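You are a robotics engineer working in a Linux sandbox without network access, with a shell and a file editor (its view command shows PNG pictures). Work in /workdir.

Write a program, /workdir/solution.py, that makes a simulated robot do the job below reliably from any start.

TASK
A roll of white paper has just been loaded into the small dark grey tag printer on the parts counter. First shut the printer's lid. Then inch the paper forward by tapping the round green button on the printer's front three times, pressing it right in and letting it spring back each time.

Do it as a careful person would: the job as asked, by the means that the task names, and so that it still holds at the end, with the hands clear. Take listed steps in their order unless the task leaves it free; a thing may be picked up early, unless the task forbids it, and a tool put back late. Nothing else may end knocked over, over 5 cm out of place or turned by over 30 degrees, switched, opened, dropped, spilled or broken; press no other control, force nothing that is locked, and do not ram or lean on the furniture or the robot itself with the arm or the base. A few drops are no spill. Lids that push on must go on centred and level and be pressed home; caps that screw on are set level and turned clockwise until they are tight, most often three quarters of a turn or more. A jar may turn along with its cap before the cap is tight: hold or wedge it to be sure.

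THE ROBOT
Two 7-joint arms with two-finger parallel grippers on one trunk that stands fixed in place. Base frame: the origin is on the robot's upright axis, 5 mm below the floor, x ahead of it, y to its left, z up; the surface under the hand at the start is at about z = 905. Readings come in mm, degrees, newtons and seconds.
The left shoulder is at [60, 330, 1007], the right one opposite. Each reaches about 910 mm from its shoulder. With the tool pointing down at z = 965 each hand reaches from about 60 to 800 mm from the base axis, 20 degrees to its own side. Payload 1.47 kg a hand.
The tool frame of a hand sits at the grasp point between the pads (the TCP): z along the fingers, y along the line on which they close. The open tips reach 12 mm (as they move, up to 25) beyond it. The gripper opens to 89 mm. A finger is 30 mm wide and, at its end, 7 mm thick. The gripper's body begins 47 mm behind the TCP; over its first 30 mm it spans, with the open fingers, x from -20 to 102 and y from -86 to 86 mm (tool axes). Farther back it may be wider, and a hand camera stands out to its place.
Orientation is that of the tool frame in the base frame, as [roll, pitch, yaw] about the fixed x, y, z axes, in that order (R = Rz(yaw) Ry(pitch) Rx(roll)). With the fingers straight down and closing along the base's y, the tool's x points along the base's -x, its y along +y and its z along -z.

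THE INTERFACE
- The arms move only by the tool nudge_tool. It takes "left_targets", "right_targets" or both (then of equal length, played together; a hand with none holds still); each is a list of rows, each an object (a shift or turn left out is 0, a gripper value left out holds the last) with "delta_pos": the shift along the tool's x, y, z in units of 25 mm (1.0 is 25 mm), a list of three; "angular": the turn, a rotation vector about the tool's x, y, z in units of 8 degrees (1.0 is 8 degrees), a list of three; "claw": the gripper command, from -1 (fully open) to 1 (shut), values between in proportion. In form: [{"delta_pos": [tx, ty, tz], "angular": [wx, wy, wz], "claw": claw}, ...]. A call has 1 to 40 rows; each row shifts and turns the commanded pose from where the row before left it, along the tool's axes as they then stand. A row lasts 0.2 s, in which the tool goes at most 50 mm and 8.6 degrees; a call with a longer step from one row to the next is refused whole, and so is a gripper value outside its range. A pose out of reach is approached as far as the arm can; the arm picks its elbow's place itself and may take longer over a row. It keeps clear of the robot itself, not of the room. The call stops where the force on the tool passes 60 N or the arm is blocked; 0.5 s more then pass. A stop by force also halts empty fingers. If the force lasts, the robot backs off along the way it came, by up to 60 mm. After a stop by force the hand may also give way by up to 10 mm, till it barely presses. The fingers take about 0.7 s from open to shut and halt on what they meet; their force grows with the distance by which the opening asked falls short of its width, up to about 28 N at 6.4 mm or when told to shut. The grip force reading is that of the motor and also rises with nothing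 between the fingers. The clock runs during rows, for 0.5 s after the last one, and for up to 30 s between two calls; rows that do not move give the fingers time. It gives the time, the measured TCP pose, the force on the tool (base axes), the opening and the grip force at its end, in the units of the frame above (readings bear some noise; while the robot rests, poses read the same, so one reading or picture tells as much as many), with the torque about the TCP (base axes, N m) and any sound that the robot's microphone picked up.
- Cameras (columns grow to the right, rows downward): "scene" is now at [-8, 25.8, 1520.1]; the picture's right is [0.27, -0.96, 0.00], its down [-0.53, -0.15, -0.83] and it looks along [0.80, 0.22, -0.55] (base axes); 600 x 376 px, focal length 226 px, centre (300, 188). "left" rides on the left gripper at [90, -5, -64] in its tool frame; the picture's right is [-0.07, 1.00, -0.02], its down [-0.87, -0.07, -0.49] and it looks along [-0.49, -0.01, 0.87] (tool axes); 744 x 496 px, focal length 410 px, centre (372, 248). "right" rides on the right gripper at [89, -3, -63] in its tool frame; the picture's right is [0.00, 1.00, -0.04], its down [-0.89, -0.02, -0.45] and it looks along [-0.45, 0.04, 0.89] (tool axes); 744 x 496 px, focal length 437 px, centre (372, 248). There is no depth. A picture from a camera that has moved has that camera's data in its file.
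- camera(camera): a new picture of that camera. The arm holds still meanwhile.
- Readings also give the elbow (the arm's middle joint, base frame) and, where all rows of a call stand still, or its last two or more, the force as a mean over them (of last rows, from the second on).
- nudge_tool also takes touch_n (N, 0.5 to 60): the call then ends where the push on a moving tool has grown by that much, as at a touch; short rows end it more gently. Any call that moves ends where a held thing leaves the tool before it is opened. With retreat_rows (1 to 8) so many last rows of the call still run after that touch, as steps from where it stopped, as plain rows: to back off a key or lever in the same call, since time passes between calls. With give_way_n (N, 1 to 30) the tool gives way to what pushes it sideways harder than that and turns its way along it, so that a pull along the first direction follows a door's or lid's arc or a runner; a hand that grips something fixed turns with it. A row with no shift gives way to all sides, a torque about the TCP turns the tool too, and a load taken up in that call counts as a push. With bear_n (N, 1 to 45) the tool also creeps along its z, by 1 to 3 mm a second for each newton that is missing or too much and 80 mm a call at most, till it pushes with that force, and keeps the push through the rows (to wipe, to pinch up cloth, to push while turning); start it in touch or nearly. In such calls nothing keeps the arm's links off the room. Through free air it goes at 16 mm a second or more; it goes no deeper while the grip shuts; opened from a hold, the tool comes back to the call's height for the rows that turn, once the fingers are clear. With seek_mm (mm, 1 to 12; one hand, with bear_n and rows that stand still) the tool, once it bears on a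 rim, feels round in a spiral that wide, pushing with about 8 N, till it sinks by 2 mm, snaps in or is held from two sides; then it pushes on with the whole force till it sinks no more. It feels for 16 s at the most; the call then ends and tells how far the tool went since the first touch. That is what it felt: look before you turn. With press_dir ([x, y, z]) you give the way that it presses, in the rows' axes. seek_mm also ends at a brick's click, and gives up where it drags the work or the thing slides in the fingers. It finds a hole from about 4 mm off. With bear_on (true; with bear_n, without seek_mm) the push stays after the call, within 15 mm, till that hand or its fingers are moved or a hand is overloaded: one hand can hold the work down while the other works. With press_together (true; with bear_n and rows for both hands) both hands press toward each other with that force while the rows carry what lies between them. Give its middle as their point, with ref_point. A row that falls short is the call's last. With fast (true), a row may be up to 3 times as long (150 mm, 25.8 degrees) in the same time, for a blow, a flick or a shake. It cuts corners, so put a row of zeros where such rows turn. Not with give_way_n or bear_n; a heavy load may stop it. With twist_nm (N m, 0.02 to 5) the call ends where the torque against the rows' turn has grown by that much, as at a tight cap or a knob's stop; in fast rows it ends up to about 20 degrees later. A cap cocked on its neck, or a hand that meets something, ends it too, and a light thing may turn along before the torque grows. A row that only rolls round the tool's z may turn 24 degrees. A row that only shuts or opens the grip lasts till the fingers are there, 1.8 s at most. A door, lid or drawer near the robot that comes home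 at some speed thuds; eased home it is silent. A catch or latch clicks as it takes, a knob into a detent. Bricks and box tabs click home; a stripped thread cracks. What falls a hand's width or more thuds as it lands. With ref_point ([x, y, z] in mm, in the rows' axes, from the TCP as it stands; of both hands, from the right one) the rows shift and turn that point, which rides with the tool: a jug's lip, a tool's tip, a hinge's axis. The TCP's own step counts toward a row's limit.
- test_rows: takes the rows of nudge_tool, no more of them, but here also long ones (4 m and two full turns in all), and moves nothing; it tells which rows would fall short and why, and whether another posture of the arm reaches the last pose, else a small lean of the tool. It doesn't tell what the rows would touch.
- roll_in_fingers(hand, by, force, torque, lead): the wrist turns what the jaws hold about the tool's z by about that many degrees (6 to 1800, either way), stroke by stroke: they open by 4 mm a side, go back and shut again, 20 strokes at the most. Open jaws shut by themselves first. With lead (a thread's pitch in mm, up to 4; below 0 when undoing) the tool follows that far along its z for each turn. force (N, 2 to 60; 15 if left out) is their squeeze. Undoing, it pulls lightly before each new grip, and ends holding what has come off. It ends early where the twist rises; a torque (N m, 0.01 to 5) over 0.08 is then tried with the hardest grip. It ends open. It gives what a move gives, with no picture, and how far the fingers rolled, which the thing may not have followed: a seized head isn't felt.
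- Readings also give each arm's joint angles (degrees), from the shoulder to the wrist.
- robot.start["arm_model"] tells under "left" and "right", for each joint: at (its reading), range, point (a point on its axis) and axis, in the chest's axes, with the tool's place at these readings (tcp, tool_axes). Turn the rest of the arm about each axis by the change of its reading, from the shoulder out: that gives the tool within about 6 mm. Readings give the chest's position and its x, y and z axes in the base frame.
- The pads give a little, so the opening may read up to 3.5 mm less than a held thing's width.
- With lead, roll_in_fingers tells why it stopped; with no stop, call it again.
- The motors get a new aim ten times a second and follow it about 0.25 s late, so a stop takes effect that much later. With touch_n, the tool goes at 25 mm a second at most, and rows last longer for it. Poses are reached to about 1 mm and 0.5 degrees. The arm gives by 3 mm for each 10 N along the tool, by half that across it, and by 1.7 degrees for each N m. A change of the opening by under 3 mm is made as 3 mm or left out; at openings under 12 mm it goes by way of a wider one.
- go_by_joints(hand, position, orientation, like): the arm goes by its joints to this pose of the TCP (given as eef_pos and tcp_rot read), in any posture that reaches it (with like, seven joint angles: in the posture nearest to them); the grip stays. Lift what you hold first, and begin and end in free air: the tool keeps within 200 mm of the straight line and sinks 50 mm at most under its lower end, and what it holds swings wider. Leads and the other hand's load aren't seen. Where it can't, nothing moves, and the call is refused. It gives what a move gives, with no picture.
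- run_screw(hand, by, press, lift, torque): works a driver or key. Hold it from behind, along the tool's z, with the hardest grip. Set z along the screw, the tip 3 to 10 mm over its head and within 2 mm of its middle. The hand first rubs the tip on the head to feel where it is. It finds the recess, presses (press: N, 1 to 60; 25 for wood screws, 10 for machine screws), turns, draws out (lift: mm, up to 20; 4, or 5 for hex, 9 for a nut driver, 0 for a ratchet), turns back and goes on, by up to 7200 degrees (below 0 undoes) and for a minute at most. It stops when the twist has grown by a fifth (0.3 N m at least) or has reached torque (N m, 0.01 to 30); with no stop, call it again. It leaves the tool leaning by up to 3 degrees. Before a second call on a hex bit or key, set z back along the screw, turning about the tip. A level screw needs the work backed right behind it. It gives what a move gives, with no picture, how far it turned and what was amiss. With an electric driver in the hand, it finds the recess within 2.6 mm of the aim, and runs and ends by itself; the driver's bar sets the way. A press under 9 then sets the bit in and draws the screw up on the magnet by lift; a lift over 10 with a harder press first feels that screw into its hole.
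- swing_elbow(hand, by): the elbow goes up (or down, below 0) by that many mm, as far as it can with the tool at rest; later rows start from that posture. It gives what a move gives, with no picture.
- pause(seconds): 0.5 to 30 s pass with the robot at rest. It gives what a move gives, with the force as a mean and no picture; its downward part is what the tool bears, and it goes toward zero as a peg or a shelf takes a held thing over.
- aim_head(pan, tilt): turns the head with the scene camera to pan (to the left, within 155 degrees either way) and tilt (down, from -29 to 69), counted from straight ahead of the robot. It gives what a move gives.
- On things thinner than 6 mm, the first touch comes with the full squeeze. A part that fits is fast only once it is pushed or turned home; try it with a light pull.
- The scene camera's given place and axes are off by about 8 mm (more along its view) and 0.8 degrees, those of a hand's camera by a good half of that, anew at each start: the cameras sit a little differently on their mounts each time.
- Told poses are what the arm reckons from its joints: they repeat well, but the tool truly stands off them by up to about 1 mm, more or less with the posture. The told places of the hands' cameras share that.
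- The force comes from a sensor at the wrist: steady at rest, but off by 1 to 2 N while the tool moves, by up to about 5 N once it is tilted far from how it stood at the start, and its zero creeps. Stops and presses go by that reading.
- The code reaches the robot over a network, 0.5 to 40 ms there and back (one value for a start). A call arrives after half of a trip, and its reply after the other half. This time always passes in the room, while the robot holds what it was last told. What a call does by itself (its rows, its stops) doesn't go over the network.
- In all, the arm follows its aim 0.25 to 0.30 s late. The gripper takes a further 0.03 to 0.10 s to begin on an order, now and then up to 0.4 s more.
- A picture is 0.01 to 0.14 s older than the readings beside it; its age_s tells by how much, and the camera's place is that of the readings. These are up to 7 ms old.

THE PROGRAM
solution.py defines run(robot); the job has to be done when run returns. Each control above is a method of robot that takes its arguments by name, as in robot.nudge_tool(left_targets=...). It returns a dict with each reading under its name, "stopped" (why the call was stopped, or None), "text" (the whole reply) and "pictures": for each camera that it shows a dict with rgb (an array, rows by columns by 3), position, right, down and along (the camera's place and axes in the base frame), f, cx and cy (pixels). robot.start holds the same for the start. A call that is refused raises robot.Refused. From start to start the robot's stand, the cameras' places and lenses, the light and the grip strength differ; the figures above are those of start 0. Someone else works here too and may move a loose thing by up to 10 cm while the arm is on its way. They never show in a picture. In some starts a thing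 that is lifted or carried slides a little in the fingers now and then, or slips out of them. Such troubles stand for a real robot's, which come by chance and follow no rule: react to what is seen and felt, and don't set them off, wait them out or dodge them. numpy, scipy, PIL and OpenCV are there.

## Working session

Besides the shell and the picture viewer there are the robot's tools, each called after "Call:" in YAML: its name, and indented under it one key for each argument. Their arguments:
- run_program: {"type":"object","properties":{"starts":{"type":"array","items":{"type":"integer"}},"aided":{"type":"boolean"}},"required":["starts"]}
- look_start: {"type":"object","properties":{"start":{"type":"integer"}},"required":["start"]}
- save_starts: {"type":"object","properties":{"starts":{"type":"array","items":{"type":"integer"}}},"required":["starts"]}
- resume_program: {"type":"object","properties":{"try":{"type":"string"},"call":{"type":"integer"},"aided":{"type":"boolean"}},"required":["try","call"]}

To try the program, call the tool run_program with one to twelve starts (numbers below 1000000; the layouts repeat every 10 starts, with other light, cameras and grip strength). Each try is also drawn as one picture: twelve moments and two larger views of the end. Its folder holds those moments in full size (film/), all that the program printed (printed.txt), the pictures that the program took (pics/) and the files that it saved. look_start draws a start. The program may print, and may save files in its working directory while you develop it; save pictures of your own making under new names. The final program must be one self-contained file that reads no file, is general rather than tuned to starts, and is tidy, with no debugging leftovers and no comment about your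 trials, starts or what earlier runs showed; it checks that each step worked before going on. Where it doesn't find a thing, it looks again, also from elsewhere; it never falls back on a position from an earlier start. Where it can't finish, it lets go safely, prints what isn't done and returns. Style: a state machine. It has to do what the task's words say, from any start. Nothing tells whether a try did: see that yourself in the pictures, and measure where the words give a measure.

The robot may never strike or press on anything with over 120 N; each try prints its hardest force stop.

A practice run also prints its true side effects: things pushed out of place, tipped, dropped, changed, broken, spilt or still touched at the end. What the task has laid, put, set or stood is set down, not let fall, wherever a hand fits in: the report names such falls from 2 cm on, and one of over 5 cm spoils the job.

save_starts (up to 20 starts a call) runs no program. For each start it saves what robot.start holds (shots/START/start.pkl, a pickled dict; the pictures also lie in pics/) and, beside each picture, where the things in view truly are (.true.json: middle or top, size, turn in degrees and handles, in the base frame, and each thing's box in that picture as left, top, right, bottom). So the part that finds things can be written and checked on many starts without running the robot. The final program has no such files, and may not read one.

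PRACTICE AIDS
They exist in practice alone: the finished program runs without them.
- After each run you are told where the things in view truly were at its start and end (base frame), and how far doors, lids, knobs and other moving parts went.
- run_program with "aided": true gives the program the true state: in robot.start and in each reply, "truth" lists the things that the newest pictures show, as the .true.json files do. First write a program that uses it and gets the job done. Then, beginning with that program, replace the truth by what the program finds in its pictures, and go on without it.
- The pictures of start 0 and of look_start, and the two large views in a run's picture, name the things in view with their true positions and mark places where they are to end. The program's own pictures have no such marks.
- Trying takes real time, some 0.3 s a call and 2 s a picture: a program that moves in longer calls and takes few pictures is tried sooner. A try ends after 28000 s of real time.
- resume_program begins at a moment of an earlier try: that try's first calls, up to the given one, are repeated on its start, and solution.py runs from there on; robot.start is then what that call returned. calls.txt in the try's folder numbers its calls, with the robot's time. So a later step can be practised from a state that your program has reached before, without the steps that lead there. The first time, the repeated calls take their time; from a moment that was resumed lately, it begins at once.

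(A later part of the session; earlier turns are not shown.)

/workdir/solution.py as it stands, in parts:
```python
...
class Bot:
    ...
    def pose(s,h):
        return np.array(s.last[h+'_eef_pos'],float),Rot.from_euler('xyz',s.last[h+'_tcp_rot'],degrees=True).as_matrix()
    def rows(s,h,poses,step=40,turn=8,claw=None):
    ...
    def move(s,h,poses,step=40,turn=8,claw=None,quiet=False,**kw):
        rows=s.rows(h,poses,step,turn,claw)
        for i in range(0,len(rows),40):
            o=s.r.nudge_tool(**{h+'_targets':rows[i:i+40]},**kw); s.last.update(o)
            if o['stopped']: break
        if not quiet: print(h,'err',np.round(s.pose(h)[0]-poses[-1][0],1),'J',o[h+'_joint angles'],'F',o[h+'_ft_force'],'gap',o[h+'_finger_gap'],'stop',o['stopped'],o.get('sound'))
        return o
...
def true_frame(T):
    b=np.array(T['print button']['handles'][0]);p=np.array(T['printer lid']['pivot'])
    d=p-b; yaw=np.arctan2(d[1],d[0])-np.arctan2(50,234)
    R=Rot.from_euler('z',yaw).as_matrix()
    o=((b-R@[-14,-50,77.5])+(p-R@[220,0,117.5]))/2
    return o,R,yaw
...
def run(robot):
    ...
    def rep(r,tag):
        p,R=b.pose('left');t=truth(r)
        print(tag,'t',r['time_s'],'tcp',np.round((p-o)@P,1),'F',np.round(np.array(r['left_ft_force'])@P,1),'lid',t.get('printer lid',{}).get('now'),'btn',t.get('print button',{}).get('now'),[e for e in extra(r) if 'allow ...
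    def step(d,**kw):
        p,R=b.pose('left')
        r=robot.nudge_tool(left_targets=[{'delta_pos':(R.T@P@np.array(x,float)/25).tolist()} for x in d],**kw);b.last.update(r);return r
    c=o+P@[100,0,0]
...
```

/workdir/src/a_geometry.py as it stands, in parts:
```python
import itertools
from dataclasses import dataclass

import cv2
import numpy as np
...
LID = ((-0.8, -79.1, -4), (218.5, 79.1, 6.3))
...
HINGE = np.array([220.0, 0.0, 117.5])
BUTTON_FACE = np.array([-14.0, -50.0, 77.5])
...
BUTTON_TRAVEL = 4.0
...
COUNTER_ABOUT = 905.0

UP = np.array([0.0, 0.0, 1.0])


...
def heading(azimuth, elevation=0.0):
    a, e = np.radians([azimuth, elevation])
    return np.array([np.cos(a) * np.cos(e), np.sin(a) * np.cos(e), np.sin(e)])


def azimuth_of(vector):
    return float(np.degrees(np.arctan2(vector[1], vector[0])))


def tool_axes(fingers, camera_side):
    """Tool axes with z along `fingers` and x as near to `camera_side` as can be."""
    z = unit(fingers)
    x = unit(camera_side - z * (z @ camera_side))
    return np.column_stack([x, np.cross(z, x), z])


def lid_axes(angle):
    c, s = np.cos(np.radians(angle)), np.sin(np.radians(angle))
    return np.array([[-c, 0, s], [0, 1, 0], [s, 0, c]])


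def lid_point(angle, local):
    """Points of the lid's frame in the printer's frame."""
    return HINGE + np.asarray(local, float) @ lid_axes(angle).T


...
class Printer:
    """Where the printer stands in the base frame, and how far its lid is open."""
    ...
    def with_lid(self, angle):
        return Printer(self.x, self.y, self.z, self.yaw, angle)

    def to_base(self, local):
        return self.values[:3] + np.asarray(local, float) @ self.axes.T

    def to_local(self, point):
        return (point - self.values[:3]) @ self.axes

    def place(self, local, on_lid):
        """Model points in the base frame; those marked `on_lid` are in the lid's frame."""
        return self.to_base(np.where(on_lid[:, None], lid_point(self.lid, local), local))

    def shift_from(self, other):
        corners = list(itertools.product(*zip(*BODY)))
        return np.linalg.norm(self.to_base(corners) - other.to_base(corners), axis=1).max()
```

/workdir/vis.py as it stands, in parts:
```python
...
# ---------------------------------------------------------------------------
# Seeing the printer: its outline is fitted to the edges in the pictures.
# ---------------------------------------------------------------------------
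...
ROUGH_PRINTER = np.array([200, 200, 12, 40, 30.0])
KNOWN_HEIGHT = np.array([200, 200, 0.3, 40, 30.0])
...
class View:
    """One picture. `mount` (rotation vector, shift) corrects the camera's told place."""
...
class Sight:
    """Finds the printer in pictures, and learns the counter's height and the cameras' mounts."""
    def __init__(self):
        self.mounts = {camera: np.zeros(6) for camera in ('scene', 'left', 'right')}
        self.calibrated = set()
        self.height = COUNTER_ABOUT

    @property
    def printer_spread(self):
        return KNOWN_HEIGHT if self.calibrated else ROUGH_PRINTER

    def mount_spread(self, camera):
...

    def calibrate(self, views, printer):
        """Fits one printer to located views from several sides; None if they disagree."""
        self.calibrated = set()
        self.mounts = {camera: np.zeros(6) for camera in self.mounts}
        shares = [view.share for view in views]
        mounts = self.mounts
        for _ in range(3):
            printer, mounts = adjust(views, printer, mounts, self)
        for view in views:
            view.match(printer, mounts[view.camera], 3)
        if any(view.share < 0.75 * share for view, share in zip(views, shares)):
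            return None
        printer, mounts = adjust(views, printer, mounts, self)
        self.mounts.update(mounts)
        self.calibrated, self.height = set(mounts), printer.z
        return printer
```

```bash
cd /workdir && cp solution.py old_aided.py && python - <<'E'
s=open('src/a_geometry.py').read()
s=s.replace("from dataclasses import dataclass\n","from dataclasses import dataclass\nfrom enum import Enum, auto\n")
s=s.replace("UP = np.array([0.0, 0.0, 1.0])\n","AHEAD = np.array([1.0, 0.0, 0.0])\nUP = np.array([0.0, 0.0, 1.0])\n")
s=s.replace('''    def place(self, local, on_lid):''','''    def pose(self, position, axes):
        """A tool pose of the printer's frame in the base frame."""
        return self.to_base(position), self.axes @ axes

    def place(self, local, on_lid):''')
open('src/a_geometry.py','w').write(s)
s=open('src/b_vision.py').read()
s=s.replace('''        self.calibrated = set()
        self.height = COUNTER_ABOUT

    @property
    def printer_spread(self):
        return KNOWN_HEIGHT if self.calibrated else ROUGH_PRINTER
''','''        self.calibrated = set()
        self.height, self.printer_spread = COUNTER_ABOUT, ROUGH_PRINTER
''')
s=s.replace('''    def calibrate(self, views, printer):
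        """Fits one printer to located views from several sides; None if they disagree."""
        self.calibrated = set()
''','''    def calibrate(self, views, printer, felt_height=None):
        """Fits one printer to located views from several sides; None if they disagree."""
        if felt_height is None:
            self.printer_spread = ROUGH_PRINTER
        else:
            self.height, self.printer_spread = felt_height, KNOWN_HEIGHT
        self.calibrated = set()
''')
s=s.replace('''        self.calibrated, self.height = set(mounts), printer.z
''','''        self.calibrated = set(mounts)
        self.height, self.printer_spread = printer.z, KNOWN_HEIGHT
''')
open('src/b_vision.py','w').write(s)
E
cat > src/c_motion.py <<'E'

# ---------------------------------------------------------------------------
# Moving an arm. A pose is a pair: the TCP's position and the tool's axes.
# ---------------------------------------------------------------------------
ROW_MM, ROW_DEGREES, ROWS_PER_CALL = 25.0, 8.0, 40
WIDEST_GAP = 89.0
POSE_TOLERANCE = 12.0


class Setback(Exception):
    """A step didn't work out."""


class Arm:
    def __init__(self, robot, name, readings):
        self.robot, self.name, self.readings = robot, name, readings
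        self.side = 1 if name == 'left' else -1
        self.pushed = np.zeros(3)
        self.clicks = 0

    @property
    def position(self):
        return np.array(self.readings[f'{self.name}_eef_pos'], float)

    @property
    def axes(self):
        return Rotation.from_euler('xyz', self.readings[f'{self.name}_tcp_rot'], degrees=True).as_matrix()

    @property
    def force(self):
        return np.array(self.readings[f'{self.name}_ft_force'], float)

    def _rows(self, poses, step, turn=ROW_DEGREES):
        position, axes = self.position, self.axes
        rows = []
        for goal, goal_axes in poses:
            shift = goal - position
            spin = Rotation.from_matrix(axes.T @ goal_axes).as_rotvec(degrees=True)
            count = int(np.ceil(max(1, np.linalg.norm(shift) / step, np.linalg.norm(spin) / turn)))
            for _ in range(count):
                rows.append({'delta_pos': (shift @ axes / count / ROW_MM).tolist(),
                             'angular': (spin / count / ROW_DEGREES).tolist()})
                axes = axes @ Rotation.from_rotvec(spin / count, degrees=True).as_matrix()
            position = goal
        return rows

    def _play(self, rows, **options):
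        for first in range(0, len(rows), ROWS_PER_CALL):
            targets = {f'{self.name}_targets': rows[first:first + ROWS_PER_CALL]}
            self._take(self.robot.nudge_tool(**targets, **options))

    def _take(self, reply):
        self.readings.update(reply)
        self.clicks += str(reply.get('heard')).count('click')
        if reply['stopped']:
            raise Setback(f"the {self.name} arm stopped: {reply['stopped']}")

    def reaches(self, poses):
        try:
            reply = self.robot.test_rows(**{f'{self.name}_targets': self._rows(poses, 500, 180)})
        except self.robot.Refused:
            return False
        return 'fall short' not in reply['text']

    def follow(self, poses, step=40.0, gap=None, **options):
        """Goes through the poses in straight lines, `step` mm in a row."""
        self.ease()
        rows = self._rows(poses, step)
        if gap is not None:
            rows[0]['claw'] = 1 - 2 * gap / WIDEST_GAP
        self._play(rows, **options)
        if np.linalg.norm(self.position - poses[-1][0]) > POSE_TOLERANCE:
            raise Setback(f'the {self.name} hand fell short')

    def swing(self, pose, posture):
        """Goes through free air to a pose, with the joints near `posture` if it can."""
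        orientation = Rotation.from_matrix(pose[1]).as_euler('xyz', degrees=True)
        try:
            self._take(self.robot.go_by_joints(hand=self.name, position=pose[0].tolist(),
                                               orientation=orientation.tolist(), like=posture))
        except self.robot.Refused:
            self.follow([pose])

    def push(self, shift, step=12.0):
        """Shifts the aim. The arm is springy, so against a surface this builds up force."""
        self.pushed = self.pushed + shift
        self._play(self._rows([(self.position + shift, self.axes)], step))

    def ease(self):
        """Takes back all pushes."""
        if self.pushed.any():
            self.push(-self.pushed)


# ---------------------------------------------------------------------------
# The poses. `side` is 1 for the left arm and -1 for the right.
# ---------------------------------------------------------------------------
CAMERA_UNDER = [50, -25, 0, 95, -15, 85, -150]
FROM_THE_SIDE = [30, -15, -20, 110, 40, 50, -50]
FROM_THE_FRONT = [50, -20, 0, 120, -40, 55, 55]
TIP_UPPER_EDGE = np.array([12.0, 0.0, 25.0])
TIP_LOWER_EDGE = np.array([-12.0, 0.0, 25.0])
OPEN_TIP = 19.0
HOOK_GAP, HOOK_RADIUS, HOOK_DOWN_TO = 70.0, 185.0, 40.0
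LATCH_RADIUS, STEADY_RADIUS = 216.0, 95.0
LID_TOP, LID_HALF_WIDTH = LID[1][2], LID[1][1]


def lookout_pose(printer, origin, distance, height, pitch):
    """The camera, under the hand, looks at the printer from the direction of `origin`."""
    middle = printer.to_base([100, 0, 0])
    azimuth = azimuth_of(middle[:2] - origin)
    return (middle - distance * heading(azimuth) + height * UP,
            tool_axes(heading(azimuth, pitch), -heading(azimuth)))


def watch_pose(printer, side):
    return lookout_pose(printer, (300, 260 * side), 400, 400, -58)


def facing_pose(printer, side):
    return lookout_pose(printer, (100, 120 * side), 310, 330, -52)


def flank_pose(printer, side):
    return printer.pose([-30, 240 * side, 340], tool_axes(heading(-55 * side, -12), UP))


def front_pose(printer):
    return printer.pose([-150, -40, 290], tool_axes(heading(0, -35), UP))


def hook_pose(printer, side, slant, angle, depth, room):
    """The jaws straddle the lid's side edge by `depth`, with `room` between finger and top."""
    fingers = heading(-slant * side, np.interp(angle, [45, 90], [-35, -15]))
    outward = tool_axes(fingers, lid_axes(angle)[:, 2])[:, 0]
    edge = lid_point(angle, [HOOK_RADIUS, LID_HALF_WIDTH * side, LID_TOP])
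    return printer.pose(edge + fingers * (depth - OPEN_TIP) + outward * (room - HOOK_GAP / 2),
                        tool_axes(fingers, side * np.cross(fingers, outward)))


def lid_touch_pose(printer, fingers, angle, radius, room):
    """The shut fingertips are `room` over the lid's top."""
    axes = tool_axes(fingers, UP)
    return printer.pose(lid_point(angle, [radius, 0, LID_TOP + room]) - axes @ TIP_LOWER_EDGE, axes)


def button_pose(printer, fingers, room, above=0.0):
    """The shut fingertips are `room` in front of the button."""
    axes = tool_axes(fingers, AHEAD)
    return printer.pose(BUTTON_FACE - room * AHEAD + above * UP - axes @ TIP_UPPER_EDGE, axes)


def first_in_reach(arm, paths):
    for path in paths:
        if arm.reaches(path):
            return path
    raise Setback(f'the printer is out of reach of the {arm.name} hand')

E
cat > src/d_job.py <<'E'

# ---------------------------------------------------------------------------
# The job.
# ---------------------------------------------------------------------------
TAPS = 3
MOST_SETBACKS = 6
MOVED_MM = 7.0
LID_STEEP, LID_OVER_CATCH, LID_SHUT = 55.0, 5.0, 1.4
GUARD_N, LID_GUARD_N = 5.0, 12.0
LATCH_LIMIT_N, STEADY_N, BUTTON_LIMIT_N = 52.0, 38.0, 46.0
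ARM_N_PER_MM = 2.0
BUTTON_ROOM = 7.0


class State(Enum):
    SEARCH = auto()
    SURVEY = auto()
    HOOK_LID = auto()
    LOWER_LID = auto()
    LATCH_LID = auto()
    STEADY = auto()
    AIM = auto()
    TAP = auto()
    CLEAR = auto()
    RECOVER = auto()
    DONE = auto()
    GIVEN_UP = auto()


class Job:
    """Each state is a method that returns the next state or raises a Setback."""

    def __init__(self, robot):
        self.robot = robot
        readings = dict(robot.start)
        self.arms = [Arm(robot, name, readings) for name in ('left', 'right')]
        self.lid_arm, self.button_arm = self.arms
        self.sight = Sight()
        self.printer = self.felt_height = None
        self.latched = False
        self.taps = self.setbacks = 0
        self.stroke, self.tap_force = BUTTON_ROOM - 2, None

    def run(self):
        state = State.SEARCH
        while state not in (State.DONE, State.GIVEN_UP):
            try:
                state = getattr(self, state.name.lower())()
            except (Setback, self.robot.Refused) as trouble:
                print(f'{state.name}: {trouble}')
                state = State.RECOVER
        if state is State.DONE:
            print(f'Done: the lid is shut and the button was tapped {self.taps} times.')
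        else:
            print(f"Not finished: the lid is {'shut' if self.latched else 'not shut'}, "
                  f'and {self.taps} of {TAPS} taps are done.')

    def view(self, camera):
        return View(camera, self.robot.camera(camera=camera)['pictures'][camera])

    def look(self):
        """Updates the printer from the button hand's camera; tells whether it has moved."""
        seen = self.sight.locate(self.view(self.button_arm.name), self.printer)
        if seen is None:
            raise Setback('the printer is out of sight')
        moved = seen.shift_from(self.printer) > MOVED_MM
        self.printer = seen if moved else self.printer.with_lid(seen.lid)
        return moved

    def check_unmoved(self):
        if self.look():
            raise Setback('the printer has moved')

    def measure(self, stations, felt_height=None):
        """Looks from each (arm, pose maker, posture) and fits the printer to all the pictures."""
        views, lids = [], []
        for arm, pose, posture in stations:
            arm.swing(pose(self.printer, arm.side), posture)
            view = self.view(arm.name)
            seen = self.sight.locate(view, self.printer)
            if seen is not None:
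                self.printer = seen
                views.append(view)
                lids.append(seen.lid)
        if len(views) < 2:
            raise Setback('the printer is out of sight')
        fitted = self.sight.calibrate(views, self.printer.with_lid(np.median(lids)), felt_height)
        if fitted is None:
            raise Setback("the pictures disagree on the printer's place")
        self.printer = fitted

    def search_views(self):
        for camera in ('scene', 'left', 'right'):
            yield self.view(camera)
        for arm in self.arms:
            aside = np.array([330, 380 * arm.side, COUNTER_ABOUT + 400])
            arm.swing((aside, tool_axes(heading(-25 * arm.side, -62), -AHEAD)), CAMERA_UNDER)
            yield self.view(arm.name)
        for pan in (0, 40, -40):
            self.robot.aim_head(pan=pan, tilt=35)
            yield self.view('scene')

    def search(self):
        for view in self.search_views():
            seen = self.sight.locate(view, self.printer)
            if seen is not None:
                self.printer = seen
                self.lid_arm, self.button_arm = self.arms if seen.yaw > -18 else self.arms[::-1]
                return State.SURVEY
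        raise Setback('no printer is to be seen')

    def survey(self):
        self.measure([(self.button_arm, watch_pose, CAMERA_UNDER),
                      (self.lid_arm, facing_pose, CAMERA_UNDER),
                      (self.lid_arm, flank_pose, FROM_THE_SIDE)])
        self.check_unmoved()
        self.latched = self.latched and self.printer.lid < LID_SHUT
        if not self.latched:
            return State.HOOK_LID if self.printer.lid > LID_STEEP else State.LOWER_LID
        return State.STEADY if self.taps < TAPS else State.DONE

    def hook_lid(self):
        """Draws the upright lid forward by its side edge until its top can be reached."""
        arm, lid = self.lid_arm, self.printer.lid
        marks = [(lid, -70, 12), (lid, 25, 12),
                 *((angle, 28, 0) for angle in np.linspace(lid - 5, HOOK_DOWN_TO, 7)),
                 (HOOK_DOWN_TO, 28, 15), (HOOK_DOWN_TO, -50, 15)]
        path = first_in_reach(arm, ([hook_pose(self.printer, arm.side, slant, *mark) for mark in marks]
                                    for slant in (55, 45, 68, 35)))
        arm.follow(path[:1], gap=HOOK_GAP)
        self.check_unmoved()
        arm.follow(path[1:2], step=5, touch_n=GUARD_N)
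        arm.follow(path[2:-2], step=8, touch_n=LID_GUARD_N)
        arm.follow(path[-2:], step=15)
        self.look()
        if self.printer.lid > LID_STEEP:
            raise Setback("the lid didn't come along")
        return State.LOWER_LID

    def lower_lid(self):
        """Guides the lid down to its catch with the shut fingertips."""
        arm, lid = self.lid_arm, max(self.printer.lid, LID_OVER_CATCH)
        marks = [(lid, 45), (lid, 12), *((angle, 0) for angle in np.linspace(lid, LID_OVER_CATCH, 5))]
        path = first_in_reach(arm, (
            [lid_touch_pose(self.printer, heading(-slant * arm.side, pitch), angle, LATCH_RADIUS, room)
             for angle, room in marks] for slant, pitch in ((55, -55), (40, -50), (25, -45))))
        arm.follow([(arm.position + 60 * UP, path[0][1]), path[0]], gap=0)
        self.check_unmoved()
        arm.clicks = 0
        arm.follow(path[1:], step=8, touch_n=LID_GUARD_N)
        return State.LATCH_LID

    def latch_lid(self):
        """Presses on the lid's free edge, harder and harder, until the catch takes."""
        arm = self.lid_arm
        top = arm.position[2]
        while not arm.clicks and np.linalg.norm(arm.force) < LATCH_LIMIT_N:
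            if top - arm.position[2] > 40:
                raise Setback("the fingers didn't meet the lid")
            arm.push(-3 * UP)
        arm.push(-2 * UP)
        arm.ease()
        arm.follow([(arm.position + 40 * UP, arm.axes)])
        self.look()
        self.latched = self.printer.lid < LID_SHUT
        if not self.latched:
            raise Setback('the lid is still ajar')
        return State.STEADY if self.taps < TAPS else State.CLEAR

    def steady(self):
        """Bears down on the shut lid, since a stiff button would push the printer away."""
        arm = self.lid_arm
        path = first_in_reach(arm, (
            [lid_touch_pose(self.printer, heading(-slant * arm.side, pitch), 0, STEADY_RADIUS, room)
             for room in (50, 8)] for slant, pitch in ((70, -50), (70, -38), (55, -35))))
        arm.follow(path, step=15)
        top, idle = arm.position[2], arm.force
        while (missing := STEADY_N - (arm.force - idle) @ UP) > 3:
            if top - arm.position[2] > 20:
                raise Setback("the fingers didn't meet the lid")
            arm.push(-UP * max(missing / ARM_N_PER_MM, 3), step=4)
        self.felt_height = (arm.position + arm.axes @ TIP_LOWER_EDGE)[2] - HINGE[2] - LID_TOP
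        return State.AIM

    def aim(self):
        """Measures the printer with the button hand's own camera and goes before the button."""
        arm = self.button_arm
        self.measure([(arm, watch_pose, CAMERA_UNDER),
                      (arm, lambda printer, _: front_pose(printer), FROM_THE_FRONT)], self.felt_height)
        marks = [(70, 170), (45, 90), (25, 0), (BUTTON_ROOM, 0)]
        path = first_in_reach(arm, (
            [button_pose(self.printer, heading(slant, pitch), *mark) for mark in marks]
            for slant, pitch in ((-30, -55), (-15, -55), (-30, -45), (0, -50))))
        arm.follow(path[:1], gap=0)
        self.view(arm.name)
        arm.follow(path[1:3], step=20)
        arm.follow(path[3:], step=3, touch_n=GUARD_N)
        return State.TAP

    def tap(self):
        """One press: in to the click, on to the button's stop, and back out."""
        arm, inward = self.button_arm, self.printer.axes[:, 0]
        start, idle = arm.position, arm.force
        arm.clicks = 0
        try:
            arm.push(self.stroke * inward)
            while not arm.clicks:
                if ((idle - arm.force) @ inward > BUTTON_LIMIT_N / 1.4
                        or (arm.position - start) @ inward > BUTTON_ROOM + 3 * BUTTON_TRAVEL):
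                    raise Setback("the button didn't click")
                arm.push(2 * inward)
            if self.tap_force is None:
                self.tap_force = min(1.5 * (idle - arm.force) @ inward + 4, BUTTON_LIMIT_N)
            while (missing := self.tap_force - (idle - arm.force) @ inward) > 0:
                if (arm.position - start) @ inward > BUTTON_ROOM + 5 * BUTTON_TRAVEL:
                    raise Setback('the printer gives way')
                arm.push((missing / ARM_N_PER_MM + 3) * inward)
        finally:
            self.taps += bool(arm.clicks)
        self.stroke = arm.pushed @ inward
        arm.ease()
        if (idle - arm.force) @ inward > 3 or (arm.position - start) @ inward > 3:
            raise Setback("the fingers didn't come off the button")
        return State.TAP if self.taps < TAPS else State.CLEAR

    def clear(self):
        """Takes both hands away and has a last look at the lid."""
        self.withdraw()
        self.lid_arm.follow([flank_pose(self.printer, self.lid_arm.side)])
        self.button_arm.swing(front_pose(self.printer), FROM_THE_FRONT)
        self.look()
        if self.printer.lid > LID_SHUT:
            raise Setback('the lid looks ajar')
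        return State.DONE

    def withdraw(self):
        """Draws each hand that is at the printer back along its fingers, and lifts it."""
        for arm in (self.button_arm, self.lid_arm):
            arm.ease()
            if self.printer is None:
                continue
            x, y, z = self.printer.to_local(arm.position)
            if x > -120 and abs(y) < 200:
                back = arm.position - 80 * arm.axes[:, 2]
                lift = max(self.printer.z + 290 - back[2], 0)
                arm.follow([(back, arm.axes), (back + lift * UP, arm.axes)], step=20)

    def recover(self):
        self.setbacks += 1
        try:
            self.withdraw()
        except (Setback, self.robot.Refused) as trouble:
            print(f'RECOVER: {trouble}')
            return State.RECOVER if self.setbacks <= MOST_SETBACKS else State.GIVEN_UP
        return State.SEARCH if self.setbacks <= MOST_SETBACKS else State.GIVEN_UP


def run(robot):
    Job(robot).run()
E
cat > src/z_debug.py <<'E'


# ------------------------------ development only ------------------------------
import pickle, time
np.set_printoptions(precision=1, suppress=True, linewidth=220)
_log = open('log.txt', 'w')
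def LOG(*a): print(*a, file=_log, flush=True)
class Spy:
    def __init__(s, r):
        s._r = r; s.start = r.start; s.Refused = r.Refused; s.T = {}; s.n = 0; s.job = None; s.note(r.start)
    def note(s, o):
        t = o.get('truth') or []
        if isinstance(t, dict): t = t.get('things', t)
        s.fresh = {x['name']: x for x in t}; s.T.update(s.fresh)
    def true(s):
        T = s.T
        if 'print button' not in T or 'printer lid' not in T: return None
        b = np.array(T['print button']['handles'][0]); p = np.array(T['printer lid']['pivot'])
        d = p - b; yaw = np.degrees(np.arctan2(d[1], d[0]) - np.arctan2(50, 234))
        R = Printer(0, 0, 0, yaw, 0).axes
        return Printer(*(((b - R @ [-14 + T['print button']['now'], -50, 77.5]) + (p - R @ HINGE)) / 2), yaw, T['printer lid']['now'])
    def __getattr__(s, k):
        f = getattr(s._r, k)
        def g(**kw):
            try: o = f(**kw)
            except s.Refused as e:
                LOG('   ', k, 'REFUSED', e); print(k, 'REFUSED', str(e)[:150]); raise
            s.note(o); P = s.true() or (s.job and s.job.printer)
            if k == 'camera':
                s.n += 1
                pickle.dump({'pic': o['pictures'][kw['camera']], 'true': s.true() and s.true().values}, open(f"v{s.n:02d}_{kw['camera']}.pkl", 'wb'))
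                LOG('    camera', s.n, kw['camera'])
            elif k == 'test_rows': LOG('    test', o['text'][-250:].replace('\n', ' | '))
            elif k in ('nudge_tool', 'go_by_joints'):
                h = kw.get('hand') or ('left' if 'left_targets' in kw else 'right'); oh = 'left' if h == 'right' else 'right'
                P = P or Printer(0, 0, 0, 0, 0)
                ex = [l[:160] for l in o['text'].split('\n') if not l.startswith(('time_s', 'left_', 'right_', 'chest', 'head')) and 'allow a turn' not in l]
                LOG('   ', k[:2], h[0], o['time_s'], 'tcp', P.to_local(np.array(o[h + '_eef_pos'])), 'F', np.array(o[h + '_ft_force']) @ P.axes, 'Fo', (np.array(o[oh + '_ft_force']) @ P.axes).round().astype(int),
                    'J', np.round(o[h + '_joint angles']).astype(int).tolist(), 'lid', s.fresh.get('printer lid', {}).get('now'), 'btn', s.fresh.get('print button', {}).get('now'), *ex)
            return o
        return g
def run(robot):
    spy = Spy(robot); job = Job(spy); spy.job = job
    def wrap(name):
        f = getattr(job, name)
        def g():
            LOG(name.upper(), 'true', spy.true() and spy.true().values); return f()
        setattr(job, name, g)
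    for st in State:
        if hasattr(job, st.name.lower()): wrap(st.name.lower())
    def err(p): return None if p is None else p.values - (spy.true().values if spy.true() else 0)
    loc, cal = job.sight.locate, job.sight.calibrate
    def locate(v, *a, **k):
        t = time.process_time(); p = loc(v, *a, **k); LOG(f'      locate {v.share:.2f} btn {v.button is not None}', err(p), f'{time.process_time() - t:.1f}s'); return p
    def calibrate(vs, *a, **k):
        p = cal(vs, *a, **k); LOG('      calibrate', [round(v.share, 2) for v in vs], err(p), 'felt', a[1:], job.sight.mounts['left'], job.sight.mounts['right'])
        if spy.true(): print('cal', err(p))
        return p
    job.sight.locate, job.sight.calibrate = locate, calibrate
    if 'HACK' in globals(): HACK(job, spy)
    job.run()
E
cat > mk.sh <<'E'
#!/bin/bash
# mk.sh [debug [hackfile]]
cd /workdir
cat src/a_geometry.py src/b_vision.py src/c_motion.py src/d_job.py > vis.py
cp vis.py solution.py
[ "$1" = debug ] && cat src/z_debug.py $2 >> solution.py
python -m py_compile solution.py && wc -l solution.py
E
chmod +x mk.sh; ./mk.sh debug; python -V
```

```text
869 solution.py
Python 3.13.15
```

Call:
run_program:
  starts: [7,12]
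  aided: true

```text
start 7: the program ran to its end; ended at 146 s after 105 calls; force stops 0; side effects: none; picture: runs/007_start7/film.png
truly, at the start (base frame, mm): printer lid middle [826.0, 46.0, 1123.0], turned to 95.0 degrees (shut 0.0, open 95.0); print button middle [592.0, -25.0, 971.0], slid to -0.0 (shut 0.0, open 4.0); delivered oil filter middle [374.0, -170.0, 948.0], turned -117.0 degrees; delivered brake pads box middle [370.0, 13.0, 931.0], turned -67.0 degrees
truly, at the end (base frame, mm): printer lid middle [739.0, 42.0, 1011.0], turned to -0.0 degrees (shut 0.0, open 95.0); print button middle [632.0, -26.0, 971.0], slid to -0.0 (shut 0.0, open 4.0); delivered oil filter middle [374.0, -170.0, 948.0], turned -117.0 degrees; tag printer middle [682.0, 33.0, 948.0], turned -81.0 degrees; delivered brake pads box middle [370.0, 13.0, 931.0], turned -67.0 degrees
truly, parts that move: printer lid turns from 0 (shut) to 95 (open) degrees: 95 at the start, -0 to 95 on the way, -0 at the end; print button slides from 0 (shut) to 4 (open) mm: -0 at the start, -0 to 4 on the way, -0 at the end; scale pan slides from 0 (shut) to 3 (open) mm: -0 at the start, -0 to -0 on the way, -0 at the end
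cal [ 2.1  3.6 -4.6  0.1 -0.3]
cal [-2.2 -0.8  1.3  0.3  0.4]
TAP: the printer gives way
cal [ 1.1 -1.6 -2.3  0.2 -0. ]
cal [-2.4 -1.   1.6  0.1  0.4]
TAP: the printer gives way
cal [ 1.2 -0.5 -2.   0.3 -0. ]
Done: the lid is shut and the button was tapped 3 times.

start 12: the program ran to its end; ended at 89 s after 81 calls; force stops 0; side effects: none; picture: runs/007_start12/film.png
truly, at the start (base frame, mm): printer lid middle [875.0, 195.0, 1124.0], turned to 95.0 degrees (shut 0.0, open 95.0); print button middle [762.0, -22.0, 972.0], slid to -0.0 (shut 0.0, open 4.0)
truly, at the end (base frame, mm): printer lid middle [813.0, 119.0, 1083.0], turned to 38.7 degrees (shut 0.0, open 95.0); print button middle [762.0, -22.0, 972.0], slid to -0.0 (shut 0.0, open 4.0); delivered brake pads box middle [548.0, -98.0, 933.0], turned -63.0 degrees; roll of tag paper middle [802.0, 106.0, 942.0], turned -39.0 degrees; tag printer middle [761.0, 55.0, 950.0], turned -39.0 degrees; oil filter middle [727.0, -182.0, 950.0], turned 97.0 degrees
truly, parts that move: printer lid turns from 0 (shut) to 95 (open) degrees: 95 at the start, 38.7 to 95 on the way, 38.7 at the end; print button slides from 0 (shut) to 4 (open) mm: -0 at the start, -0 to -0 on the way, -0 at the end
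cal [ 1.8 -0.1 -0.8  0.3  0.1]
HOOK_LID: the left hand fell short
cal [ 2.9 -0.3 -1.7  0.3  0.1]
LOWER_LID: the printer is out of reach of the left hand
cal [ 2.7 -0.7 -2.   0.3  0.1]
LOWER_LID: the printer is out of reach of the left hand
cal [ 2.7 -0.7 -2.   0.3  0.1]
LOWER_LID: the printer is out of reach of the left hand
cal [ 2.8 -0.5 -1.9  0.3  0.1]
LOWER_LID: the printer is out of reach of the left hand
cal [ 2.9 -0.6 -1.6  0.3  0.1]
LOWER_LID: the printer is out of reach of the left hand
cal [ 2.8 -0.5 -1.9  0.3  0.1]
LOWER_LID: the printer is out of reach of the left hand
Not finished: the lid is not shut, and 0 of 3 taps are done.
```

```bash
cd /workdir && head -90 runs/007_start7/log.txt | cut -c1-210; echo; head -45 runs/007_start12/log.txt | cut -c1-330
```

```text
SEARCH true [596.7  26.  893.5   4.9  95. ]
    camera 1 scene
      locate 0.67 btn True [  2.8 -10.5   6.6  -0.5   5.6] 0.5s
SURVEY true [596.7  26.  893.5   4.9  95. ]
    go r 6.1 tcp [-243.6 -214.4  407. ] F [-0.1  0.5  0.5] Fo [0 0 0] J [1, -6, 10, 64, -166, -91, -21] lid 95.0 btn -0.0
    camera 2 right
      locate 0.76 btn True [ 3.2  6.  -6.7 -0.  -0.2] 0.2s
    go l 8.5 tcp [-199.3   73.1  323.5] F [-0.1  1.2  1.8] Fo [0 1 0] J [60, -33, -7, 119, -33, 68, -129] lid 95.0 btn -0.0
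    camera 3 left
      locate 0.69 btn True [ 1.2  1.9 -1.   0.  -0.4] 0.5s
    go l 11.5 tcp [-28.4 242.  339.2] F [-0.9 -1.1  4.5] Fo [0 1 1] J [55, -42, -47, 130, 49, 29, -83] lid 95.0 btn -0.0
    camera 4 left
      locate 0.56 btn False None 0.6s
      calibrate [0.75, 0.69] [ 2.1  3.6 -4.6  0.1 -0.3] felt (None,) [ 0.   0.1  0.3  1.8 -1.1  1. ] [ 0.5 -0.   0.  -0.9  2.  -4.3]
    camera 5 right
      locate 0.75 btn True [ 1.8  4.  -4.7  0.  -0.3] 0.1s
HOOK_LID true [596.7  26.  893.5   4.9  95. ]
    test every row is in reach
    nu l 14.3 tcp [174.7 139.8 317.8] F [-0.6 -1.5  4.5] Fo [0 1 1] J [132, -32, -111, 88, 43, 27, -84] lid 95.0 btn -0.0
    camera 6 right
      locate 0.73 btn True [ 2.3  3.7 -4.7  0.1 -0.3] 0.1s
    nu l 18.8 tcp [227.8  65.4 292.6] F [-0.7 -1.   4.5] Fo [0 1 1] J [156, -43, -123, 71, 31, 22, -75] lid 95.0 btn -0.0
    nu l 27.0 tcp [ 63.8  79.6 206.9] F [-0.7 -0.8  3.7] Fo [0 0 0] J [117, -20, -94, 114, 30, 20, -119] lid 37.8 btn -0.0
    nu l 29.3 tcp [ 37.7 130.  262.2] F [-0.9 -0.8  3.1] Fo [0 1 0] J [84, -19, -66, 115, 28, 29, -116] lid 37.8 btn -0.0
    camera 7 right
      locate 0.93 btn True [ 2.1  4.6 -4.7  0.1  0.3] 0.1s
LOWER_LID true [596.7  26.  893.5   4.9  37.8]
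    test every row is in reach
    nu l 32.4 tcp [ 82.    7.8 313.9] F [-0.8 -0.5  1.9] Fo [0 1 0] J [52, 30, -54, 59, 48, 76, -44] lid 37.8 btn -0.0
    camera 8 right
      locate 0.95 btn True [ 1.9  4.7 -4.7  0.1  0.3] 0.1s
    nu l 39.8 tcp [  5.    6.1 164.7] F [-1.2 -0.8  2.6] Fo [0 1 0] J [81, 10, -59, 107, 37, 40, -48] lid 3.3 btn -0.0
LATCH_LID true [596.7  26.  893.5   4.9   3.3]
    nu l 40.6 tcp [  5.2   6.  162.2] F [-1.4 -0.9  3.9] Fo [0 1 0] J [81, 10, -59, 108, 38, 40, -49] lid 2.6 btn -0.0
    nu l 41.3 tcp [  5.4   6.1 161.9] F [-2.7 -0.6  7.2] Fo [0 1 0] J [81, 10, -59, 108, 38, 40, -49] lid 2.5 btn -0.0
    nu l 42.0 tcp [  5.8   6.  161.4] F [-2.8 -0.4 10.7] Fo [0 1 0] J [80, 10, -58, 108, 38, 39, -49] lid 2.4 btn -0.0
    nu l 42.8 tcp [  6.3   5.9 161. ] F [-4.3  0.2 14.2] Fo [0 1 0] J [80, 10, -58, 108, 38, 39, -50] lid 2.4 btn -0.0
    nu l 43.5 tcp [  6.    5.8 160.6] F [-4.3  0.7 16.9] Fo [0 1 1] J [80, 10, -58, 108, 39, 39, -50] lid 2.3 btn -0.0
    nu l 44.2 tcp [  6.    5.9 160.3] F [-5.9  1.2 20.8] Fo [0 0 0] J [80, 10, -58, 108, 39, 39, -50] lid 2.2 btn -0.0
    nu l 45.0 tcp [  6.1   6.  160. ] F [-7.1  2.1 24.9] Fo [0 1 0] J [80, 10, -58, 108, 39, 38, -50] lid 2.1 btn -0.0
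    nu l 45.7 tcp [  6.3   5.8 159.7] F [-8.3  2.4 27.5] Fo [0 1 1] J [80, 10, -58, 108, 39, 38, -50] lid 2.1 btn -0.0
    nu l 46.4 tcp [  6.5   6.  159.5] F [-8.8  1.3 31.5] Fo [0 0 0] J [80, 10, -58, 109, 40, 38, -51] lid 2.0 btn -0.0
    nu l 47.2 tcp [  6.4   6.1 159.1] F [-9.1  1.7 35.3] Fo [0 0 0] J [80, 10, -57, 109, 40, 37, -51] lid 1.9 btn -0.0
    nu l 47.9 tcp [  6.4   5.9 158.8] F [-9.8  1.9 38.1] Fo [0 0 0] J [80, 10, -57, 109, 40, 37, -51] lid 1.8 btn -0.0
    nu l 48.6 tcp [  6.4   6.  158.4] F [-11.7   2.5  42.2] Fo [0 0 0] J [80, 10, -57, 109, 40, 37, -51] lid 1.7 btn -0.0
    nu l 49.4 tcp [  6.4   6.1 158.2] F [-13.4   3.2  46.4] Fo [0 0 0] J [79, 10, -57, 109, 40, 37, -52] lid 1.6 btn -0.0
    nu l 50.1 tcp [  6.1   6.1 152.7] F [-12.1   2.5  42.1] Fo [0 1 0] J [79, 10, -57, 110, 41, 36, -52] lid 0.2 btn -0.0 heard: click
    nu l 50.8 tcp [  6.2   6.  151.9] F [-12.9   2.9  44.1] Fo [0 0 0] J [79, 10, -56, 110, 41, 36, -52] lid -0.0 btn -0.0
    nu l 52.2 tcp [  5.8   6.  164.3] F [-1.2 -0.7  2.2] Fo [0 0 0] J [81, 11, -60, 107, 38, 40, -49] lid -0.0 btn -0.0
    nu l 52.9 tcp [  5.7   5.6 204.8] F [-0.7 -1.   1.8] Fo [0 0 0] J [82, 8, -61, 103, 32, 45, -44] lid -0.0 btn -0.0
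    camera 9 right
      locate 0.94 btn True [ 2.1  3.7 -4.6  0.1  0. ] 0.1s
STEADY true [596.7  26.  893.5   4.9  -0. ]
    test every row is in reach
    nu l 55.8 tcp [125.3  10.4 154. ] F [-1.4 -1.7  1.9] Fo [0 0 0] J [44, 37, -44, 74, 64, 65, -76] lid -0.0 btn -0.0
    nu l 57.3 tcp [125.1  11.  151.9] F [-6.4  1.3 20.3] Fo [0 0 0] J [45, 36, -44, 76, 65, 63, -78] lid -0.0 btn -0.0
    nu l 58.4 tcp [124.9  11.3 151.8] F [-7.9  1.7 30. ] Fo [0 0 0] J [45, 35, -43, 76, 66, 62, -79] lid -0.0 btn -0.0
    nu l 59.4 tcp [124.7  11.4 151.7] F [-9.2  1.9 35.4] Fo [0 0 0] J [45, 35, -43, 77, 66, 62, -79] lid -0.0 btn -0.0
    nu l 60.1 tcp [124.6  11.4 151.7] F [-10.1   2.2  38.3] Fo [0 0 0] J [45, 35, -43, 77, 66, 62, -79] lid -0.0 btn -0.0
AIM true [596.7  26.  893.5   4.9  -0. ]
    go r 60.9 tcp [-239.2 -208.   396.1] F [-0.1  0.4  0.6] Fo [-10   2  38] J [1, -6, 10, 68, -165, -89, -22] lid -0.0 btn -0.0
    camera 10 right
      locate 0.92 btn True [ 2.4  3.9 -4.6  0.   0.1] 0.1s
    go r 65.2 tcp [-146.7  -37.1  285. ] F [0.1 1.1 0.7] Fo [-10   2  38] J [44, -23, 4, 126, -50, 44, 70] lid -0.0 btn -0.0
    camera 11 right
      locate 0.77 btn True [ 1.3 -1.8 -4.5  0.2  1.2] 0.1s
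      calibrate [0.92, 0.75] [-2.2 -0.8  1.3  0.3  0.4] felt (np.float64(894.8136488770558),) [0. 0. 0. 0. 0. 0.] [  0.5  -0.2   0.1  -2.4   2.7 -10.3]
    test every row is in reach
    nu r 67.5 tcp [-110.5  -44.7  264.8] F [-0.1  0.4 -0.1] Fo [-10   2  38] J [45, -1, 3, 95, -34, 77, 44] lid -0.0 btn -0.0
    camera 12 right
    nu r 70.0 tcp [-63.4 -46.6  94.4] F [-0.1  0.5  0.3] Fo [-10   2  38] J [42, 9, 1, 110, -41, 54, 55] lid -0.0 btn -0.0
    nu r 72.5 tcp [-46.2 -44.4  92.8] F [-0.3  0.5  0.1] Fo [-10   2  38] J [41, 12, 1, 107, -41, 54, 54] lid -0.0 btn -0.0
TAP true [596.7  26.  893.5   4.9  -0. ]
    nu r 73.3 tcp [-40.9 -45.2  91.8] F [-0.1  0.8  0. ] Fo [-10   2  38] J [41, 12, 1, 106, -41, 54, 54] lid -0.0 btn -0.0
    nu r 74.0 tcp [-39.2 -44.8  91.8] F [-1.3  0.7 -0.1] Fo [-10   2  38] J [41, 13, 1, 106, -41, 54, 54] lid -0.0 btn -0.0
    nu r 74.7 tcp [-39.  -44.8  92.3] F [-4.1 -0.2 -0.1] Fo [-10   2  38] J [41, 13, 1, 105, -40, 54, 53] lid -0.0 btn -0.0
    nu r 75.5 tcp [-37.9 -44.6  92.4] F [-8.3 -1.6  1.3] Fo [-10   2  38] J [41, 13, 1, 105, -40, 54, 53] lid -0.0 btn 1.0
    nu r 76.2 tcp [-36.9 -44.5  92.5] F [-11.   -2.1   1.6] Fo [-9  2 38] J [40, 13, 1, 105, -40, 54, 53] lid -0.0 btn 1.8
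    nu r 76.9 tcp [-36.5 -44.1  92.4] F [-13.1  -2.7   2.2] Fo [-9  2 38] J [40, 14, 1, 104, -40, 54, 53] lid -0.0 btn 2.4 heard: click
    nu r 77.7 tcp [-34.1 -41.6  91.1] F [-22.   -3.5   2.6] Fo [-4  0 37] J [40, 15, 1, 103, -40, 55, 52] lid -0.0 btn 4.0
    nu r 78.4 tcp [-34.7 -40.3  91.1] F [-23.6  -2.4   2.3] Fo [-1 -1 37] J [40, 15, 1, 102, -40, 55, 52] lid -0.0 btn 4.0
    nu r 79.5 tcp [-51.6 -43.4  91.6] F [-0.   0.6 -0.1] Fo [-2  0 37] J [41, 12, 1, 107, -41, 54, 54] lid -0.0 btn -0.0
TAP true [601.5  25.  893.5   5.8  -0. ]
    nu r 80.7 tcp [-35.  -41.3  88.9] F [-16.6  -1.   -0.1] Fo [-4  2 41] J [40, 15, 1, 102, -40, 55, 52] lid -0.0 btn 3.8 heard: click
    nu r 81.4 tcp [-35.6 -39.1  88.4] F [-15.2  -0.2  -0.1] Fo [ 5 -1 36] J [40, 16, 1, 101, -40, 54, 51] lid -0.0 btn 3.1
    nu r 82.1 tcp [-35.4 -37.8  87.7] F [-15.7   0.3   0.2] Fo [ 4 -1 36] J [39, 18, 1, 100, -39, 54, 50] lid -0.0 btn 3.3
RECOVER true [617.9  24.6 893.5   7.8  -0. ]
    nu r 83.5 tcp [-68.8 -38.1  91.2] F [ 0.2  0.9 -0.2] Fo [ 3  0 37] J [41, 12, 1, 107, -41, 54, 54] lid -0.0 btn -0.0
    nu r 86.2 tcp [-107.   -13.1  291.3] F [ 0.5  0.6 -0.1] Fo [ 2  0 37] J [44, 8, 6, 81, -35, 82, 41] lid -0.0 btn -0.0
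    nu l 87.5 tcp [106.    8.1 152.8] F [-1.  -0.9  1.9] Fo [0 1 0] J [45, 37, -45, 74, 65, 65, -76] lid -0.0 btn -0.0

SEARCH true [729.1  16.4 894.5  50.8  95. ]
    camera 1 scene
      locate 0.84 btn True [  4.9 -14.2   3.1  -0.3  -0.6] 0.2s
SURVEY true [729.1  16.4 894.5  50.8  95. ]
    go r 2.3 tcp [-291.4  100.8  403.2] F [-0.2 -0.3  0.4] Fo [0 0 0] J [75, -28, -34, 94, -19, 77, -175] lid 95.0 btn -0.0
    camera 2 right
      locate 0.73 btn True [11.6  8.4  2.   0.  -2.7] 0.3s
    go l 8.6 tcp [-76.3 241.4 331.7] F [ 0.1 -0.2  0.1] Fo [0 0 0] J [58, -21, -17, 108, -32, 64, -134] lid 95.0 btn -0.0
    camera 3 left
      locate 0.72 btn True [ 0.5 -0.6 -2.4  0.1 -0. ] 0.3s
    go l 12.3 tcp [-30.8 239.9 337.4] F [ 0.1 -0.2 -0.2] Fo [0 0 0] J [-9, -24, 46, 124, 102, -24, -78] lid 95.0 btn -0.0
    camera 4 left
      locate 0.61 btn False [-1.2 -0.5  5.9  0.3  0.6] 0.4s
      calibrate [0.71, 0.63, 0.6] [ 1.8 -0.1 -0.8  0.3  0.1] felt (None,) [-0.1 -0.   0.1  2.2  2.5  5.7] [ 0.7 -0.   0.4 -0.6 -4.6 -9.3]
    camera 5 right
      locate 0.71 btn True [ 2.5  1.  -0.8  0.4 -1.6] 0.1s
HOOK_LID true [729.1  16.4 894.5  50.8  95. ]
    test every row is in reach
    nu l 15.7 tcp [168.3 135.9 322.2] F [-0.1 -0.3 -0.1] Fo [0 0 0] J [-19, 14, 46, 91, 92, -24, -103] lid 95.0 btn -0.0
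    camera 6 right
      locate 0.72 btn True [ 2.7  1.  -0.8  0.4 -1.8] 0.1s
    nu l 21.2 tcp [224.2  61.1 295.8] F [-0.1  0.2  0. ] Fo [0 0 0] J [-8, 41, 48, 56, 96, -32, -129] lid 95.0 btn -0.0
    nu l 29.3 tcp [ 62.7  75.4 212.2] F [ 0.4  0.1 -0.3] Fo [0 0 1] J [-7, 47, 73, 68, 88, -62, -175] lid 38.7 btn -0.0
    nu l 30.1 tcp [ 62.9  75.4 212.4] F [-0.3  0.4 -0.3] Fo [0 0 1] J [-7, 47, 73, 68, 89, -62, -175] lid 38.7 btn -0.0 left hand out of reach, approached as far as the arm can: row 1 (row 1: joint 7 at its end (1 is at the shoulder); short by 13.0 mm and 1.0 degrees)
RECOVER true [729.1  16.4 894.5  50.8  38.7]
    nu l 32.0 tcp [ 25.1 129.4 282.8] F [ 0.   0.3 -0.1] Fo [0 0 0] J [-15, 42, 89, 74, 89, -72, -176] lid 38.7 btn -0.0 left hand out of reach, approached as far as the arm can: row 6 (row 6: joint 7 at its end (1 is at the shoulder); short by 7.0 mm and 0.0 degrees)
SEARCH true [729.1  16.4 894.5  50.8  38.7]
    camera 7 scene
      locate 0.76 btn True [ 28.3  -8.7  -0.8  -0.8 -12.8] 0.1s
SURVEY true [729.1  16.4 894.5  50.8  38.7]
    go r 33.1 tcp [-271.1   90.5  399.3] F [-0.1 -0.1  0.8] Fo [0 0 0] J [79, -25, -39, 92, -19, 76, -176] lid 38.7 btn -0.0
    camera 8 right
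      locate 0.86 btn True [ 2.   0.4 -0.7  0.2 -0.2] 0.3s
    go l 37.0 tcp [-85.  246.6 329.2] F [ 0.1  0.3 -0.2] Fo [0 0 1] J [58, -22, -16, 110, -33, 64, -134] lid 38.7 btn -0.0
    camera 9 left
      locate 0.88 btn True [ 2.5  0.1 -0.8  0.1  0.3] 0.1s
    go l 40.6 tcp [-29.3 238.3 339.5] F [-0.   0.4  0. ] Fo [0 0 1] J [-10, -24, 46, 123, 102, -25, -78] lid 38.7 btn -0.0
    camera 10 left
      locate 0.70 btn True [ 1.3 -0.4 -0.7  0.3 -0.3] 0.4s
      calibrate [0.86, 0.89, 0.7] [ 2.9 -0.3 -1.7  0.3  0.1] felt (None,) [ 0.3 -0.2  0.1  0.2 -0.6  6.8] [ 0.2  0.2  0.6  0.8 -1.1 -7.8]
    camera 11 right
      locate 0.86 btn True [ 3.7 -0.4 -1.7  0.3  0.2] 0.1s
LOWER_LID true [729.1  16.4 894.5  50.8  38.7]
    test left hand would fall short: row 1, 2, 3, 4, 5, 6, 7 (row 1: the arm is stretched; short by 121.0 mm and 19.0 degrees; another posture of the arm reaches the last pose)
    test left hand would fall short: row 1, 2, 3, 4, 5, 6, 7 (row 1: the arm is stretched; short by 119.0 mm and 19.0 degrees; another posture of the arm reaches the last pose)
```

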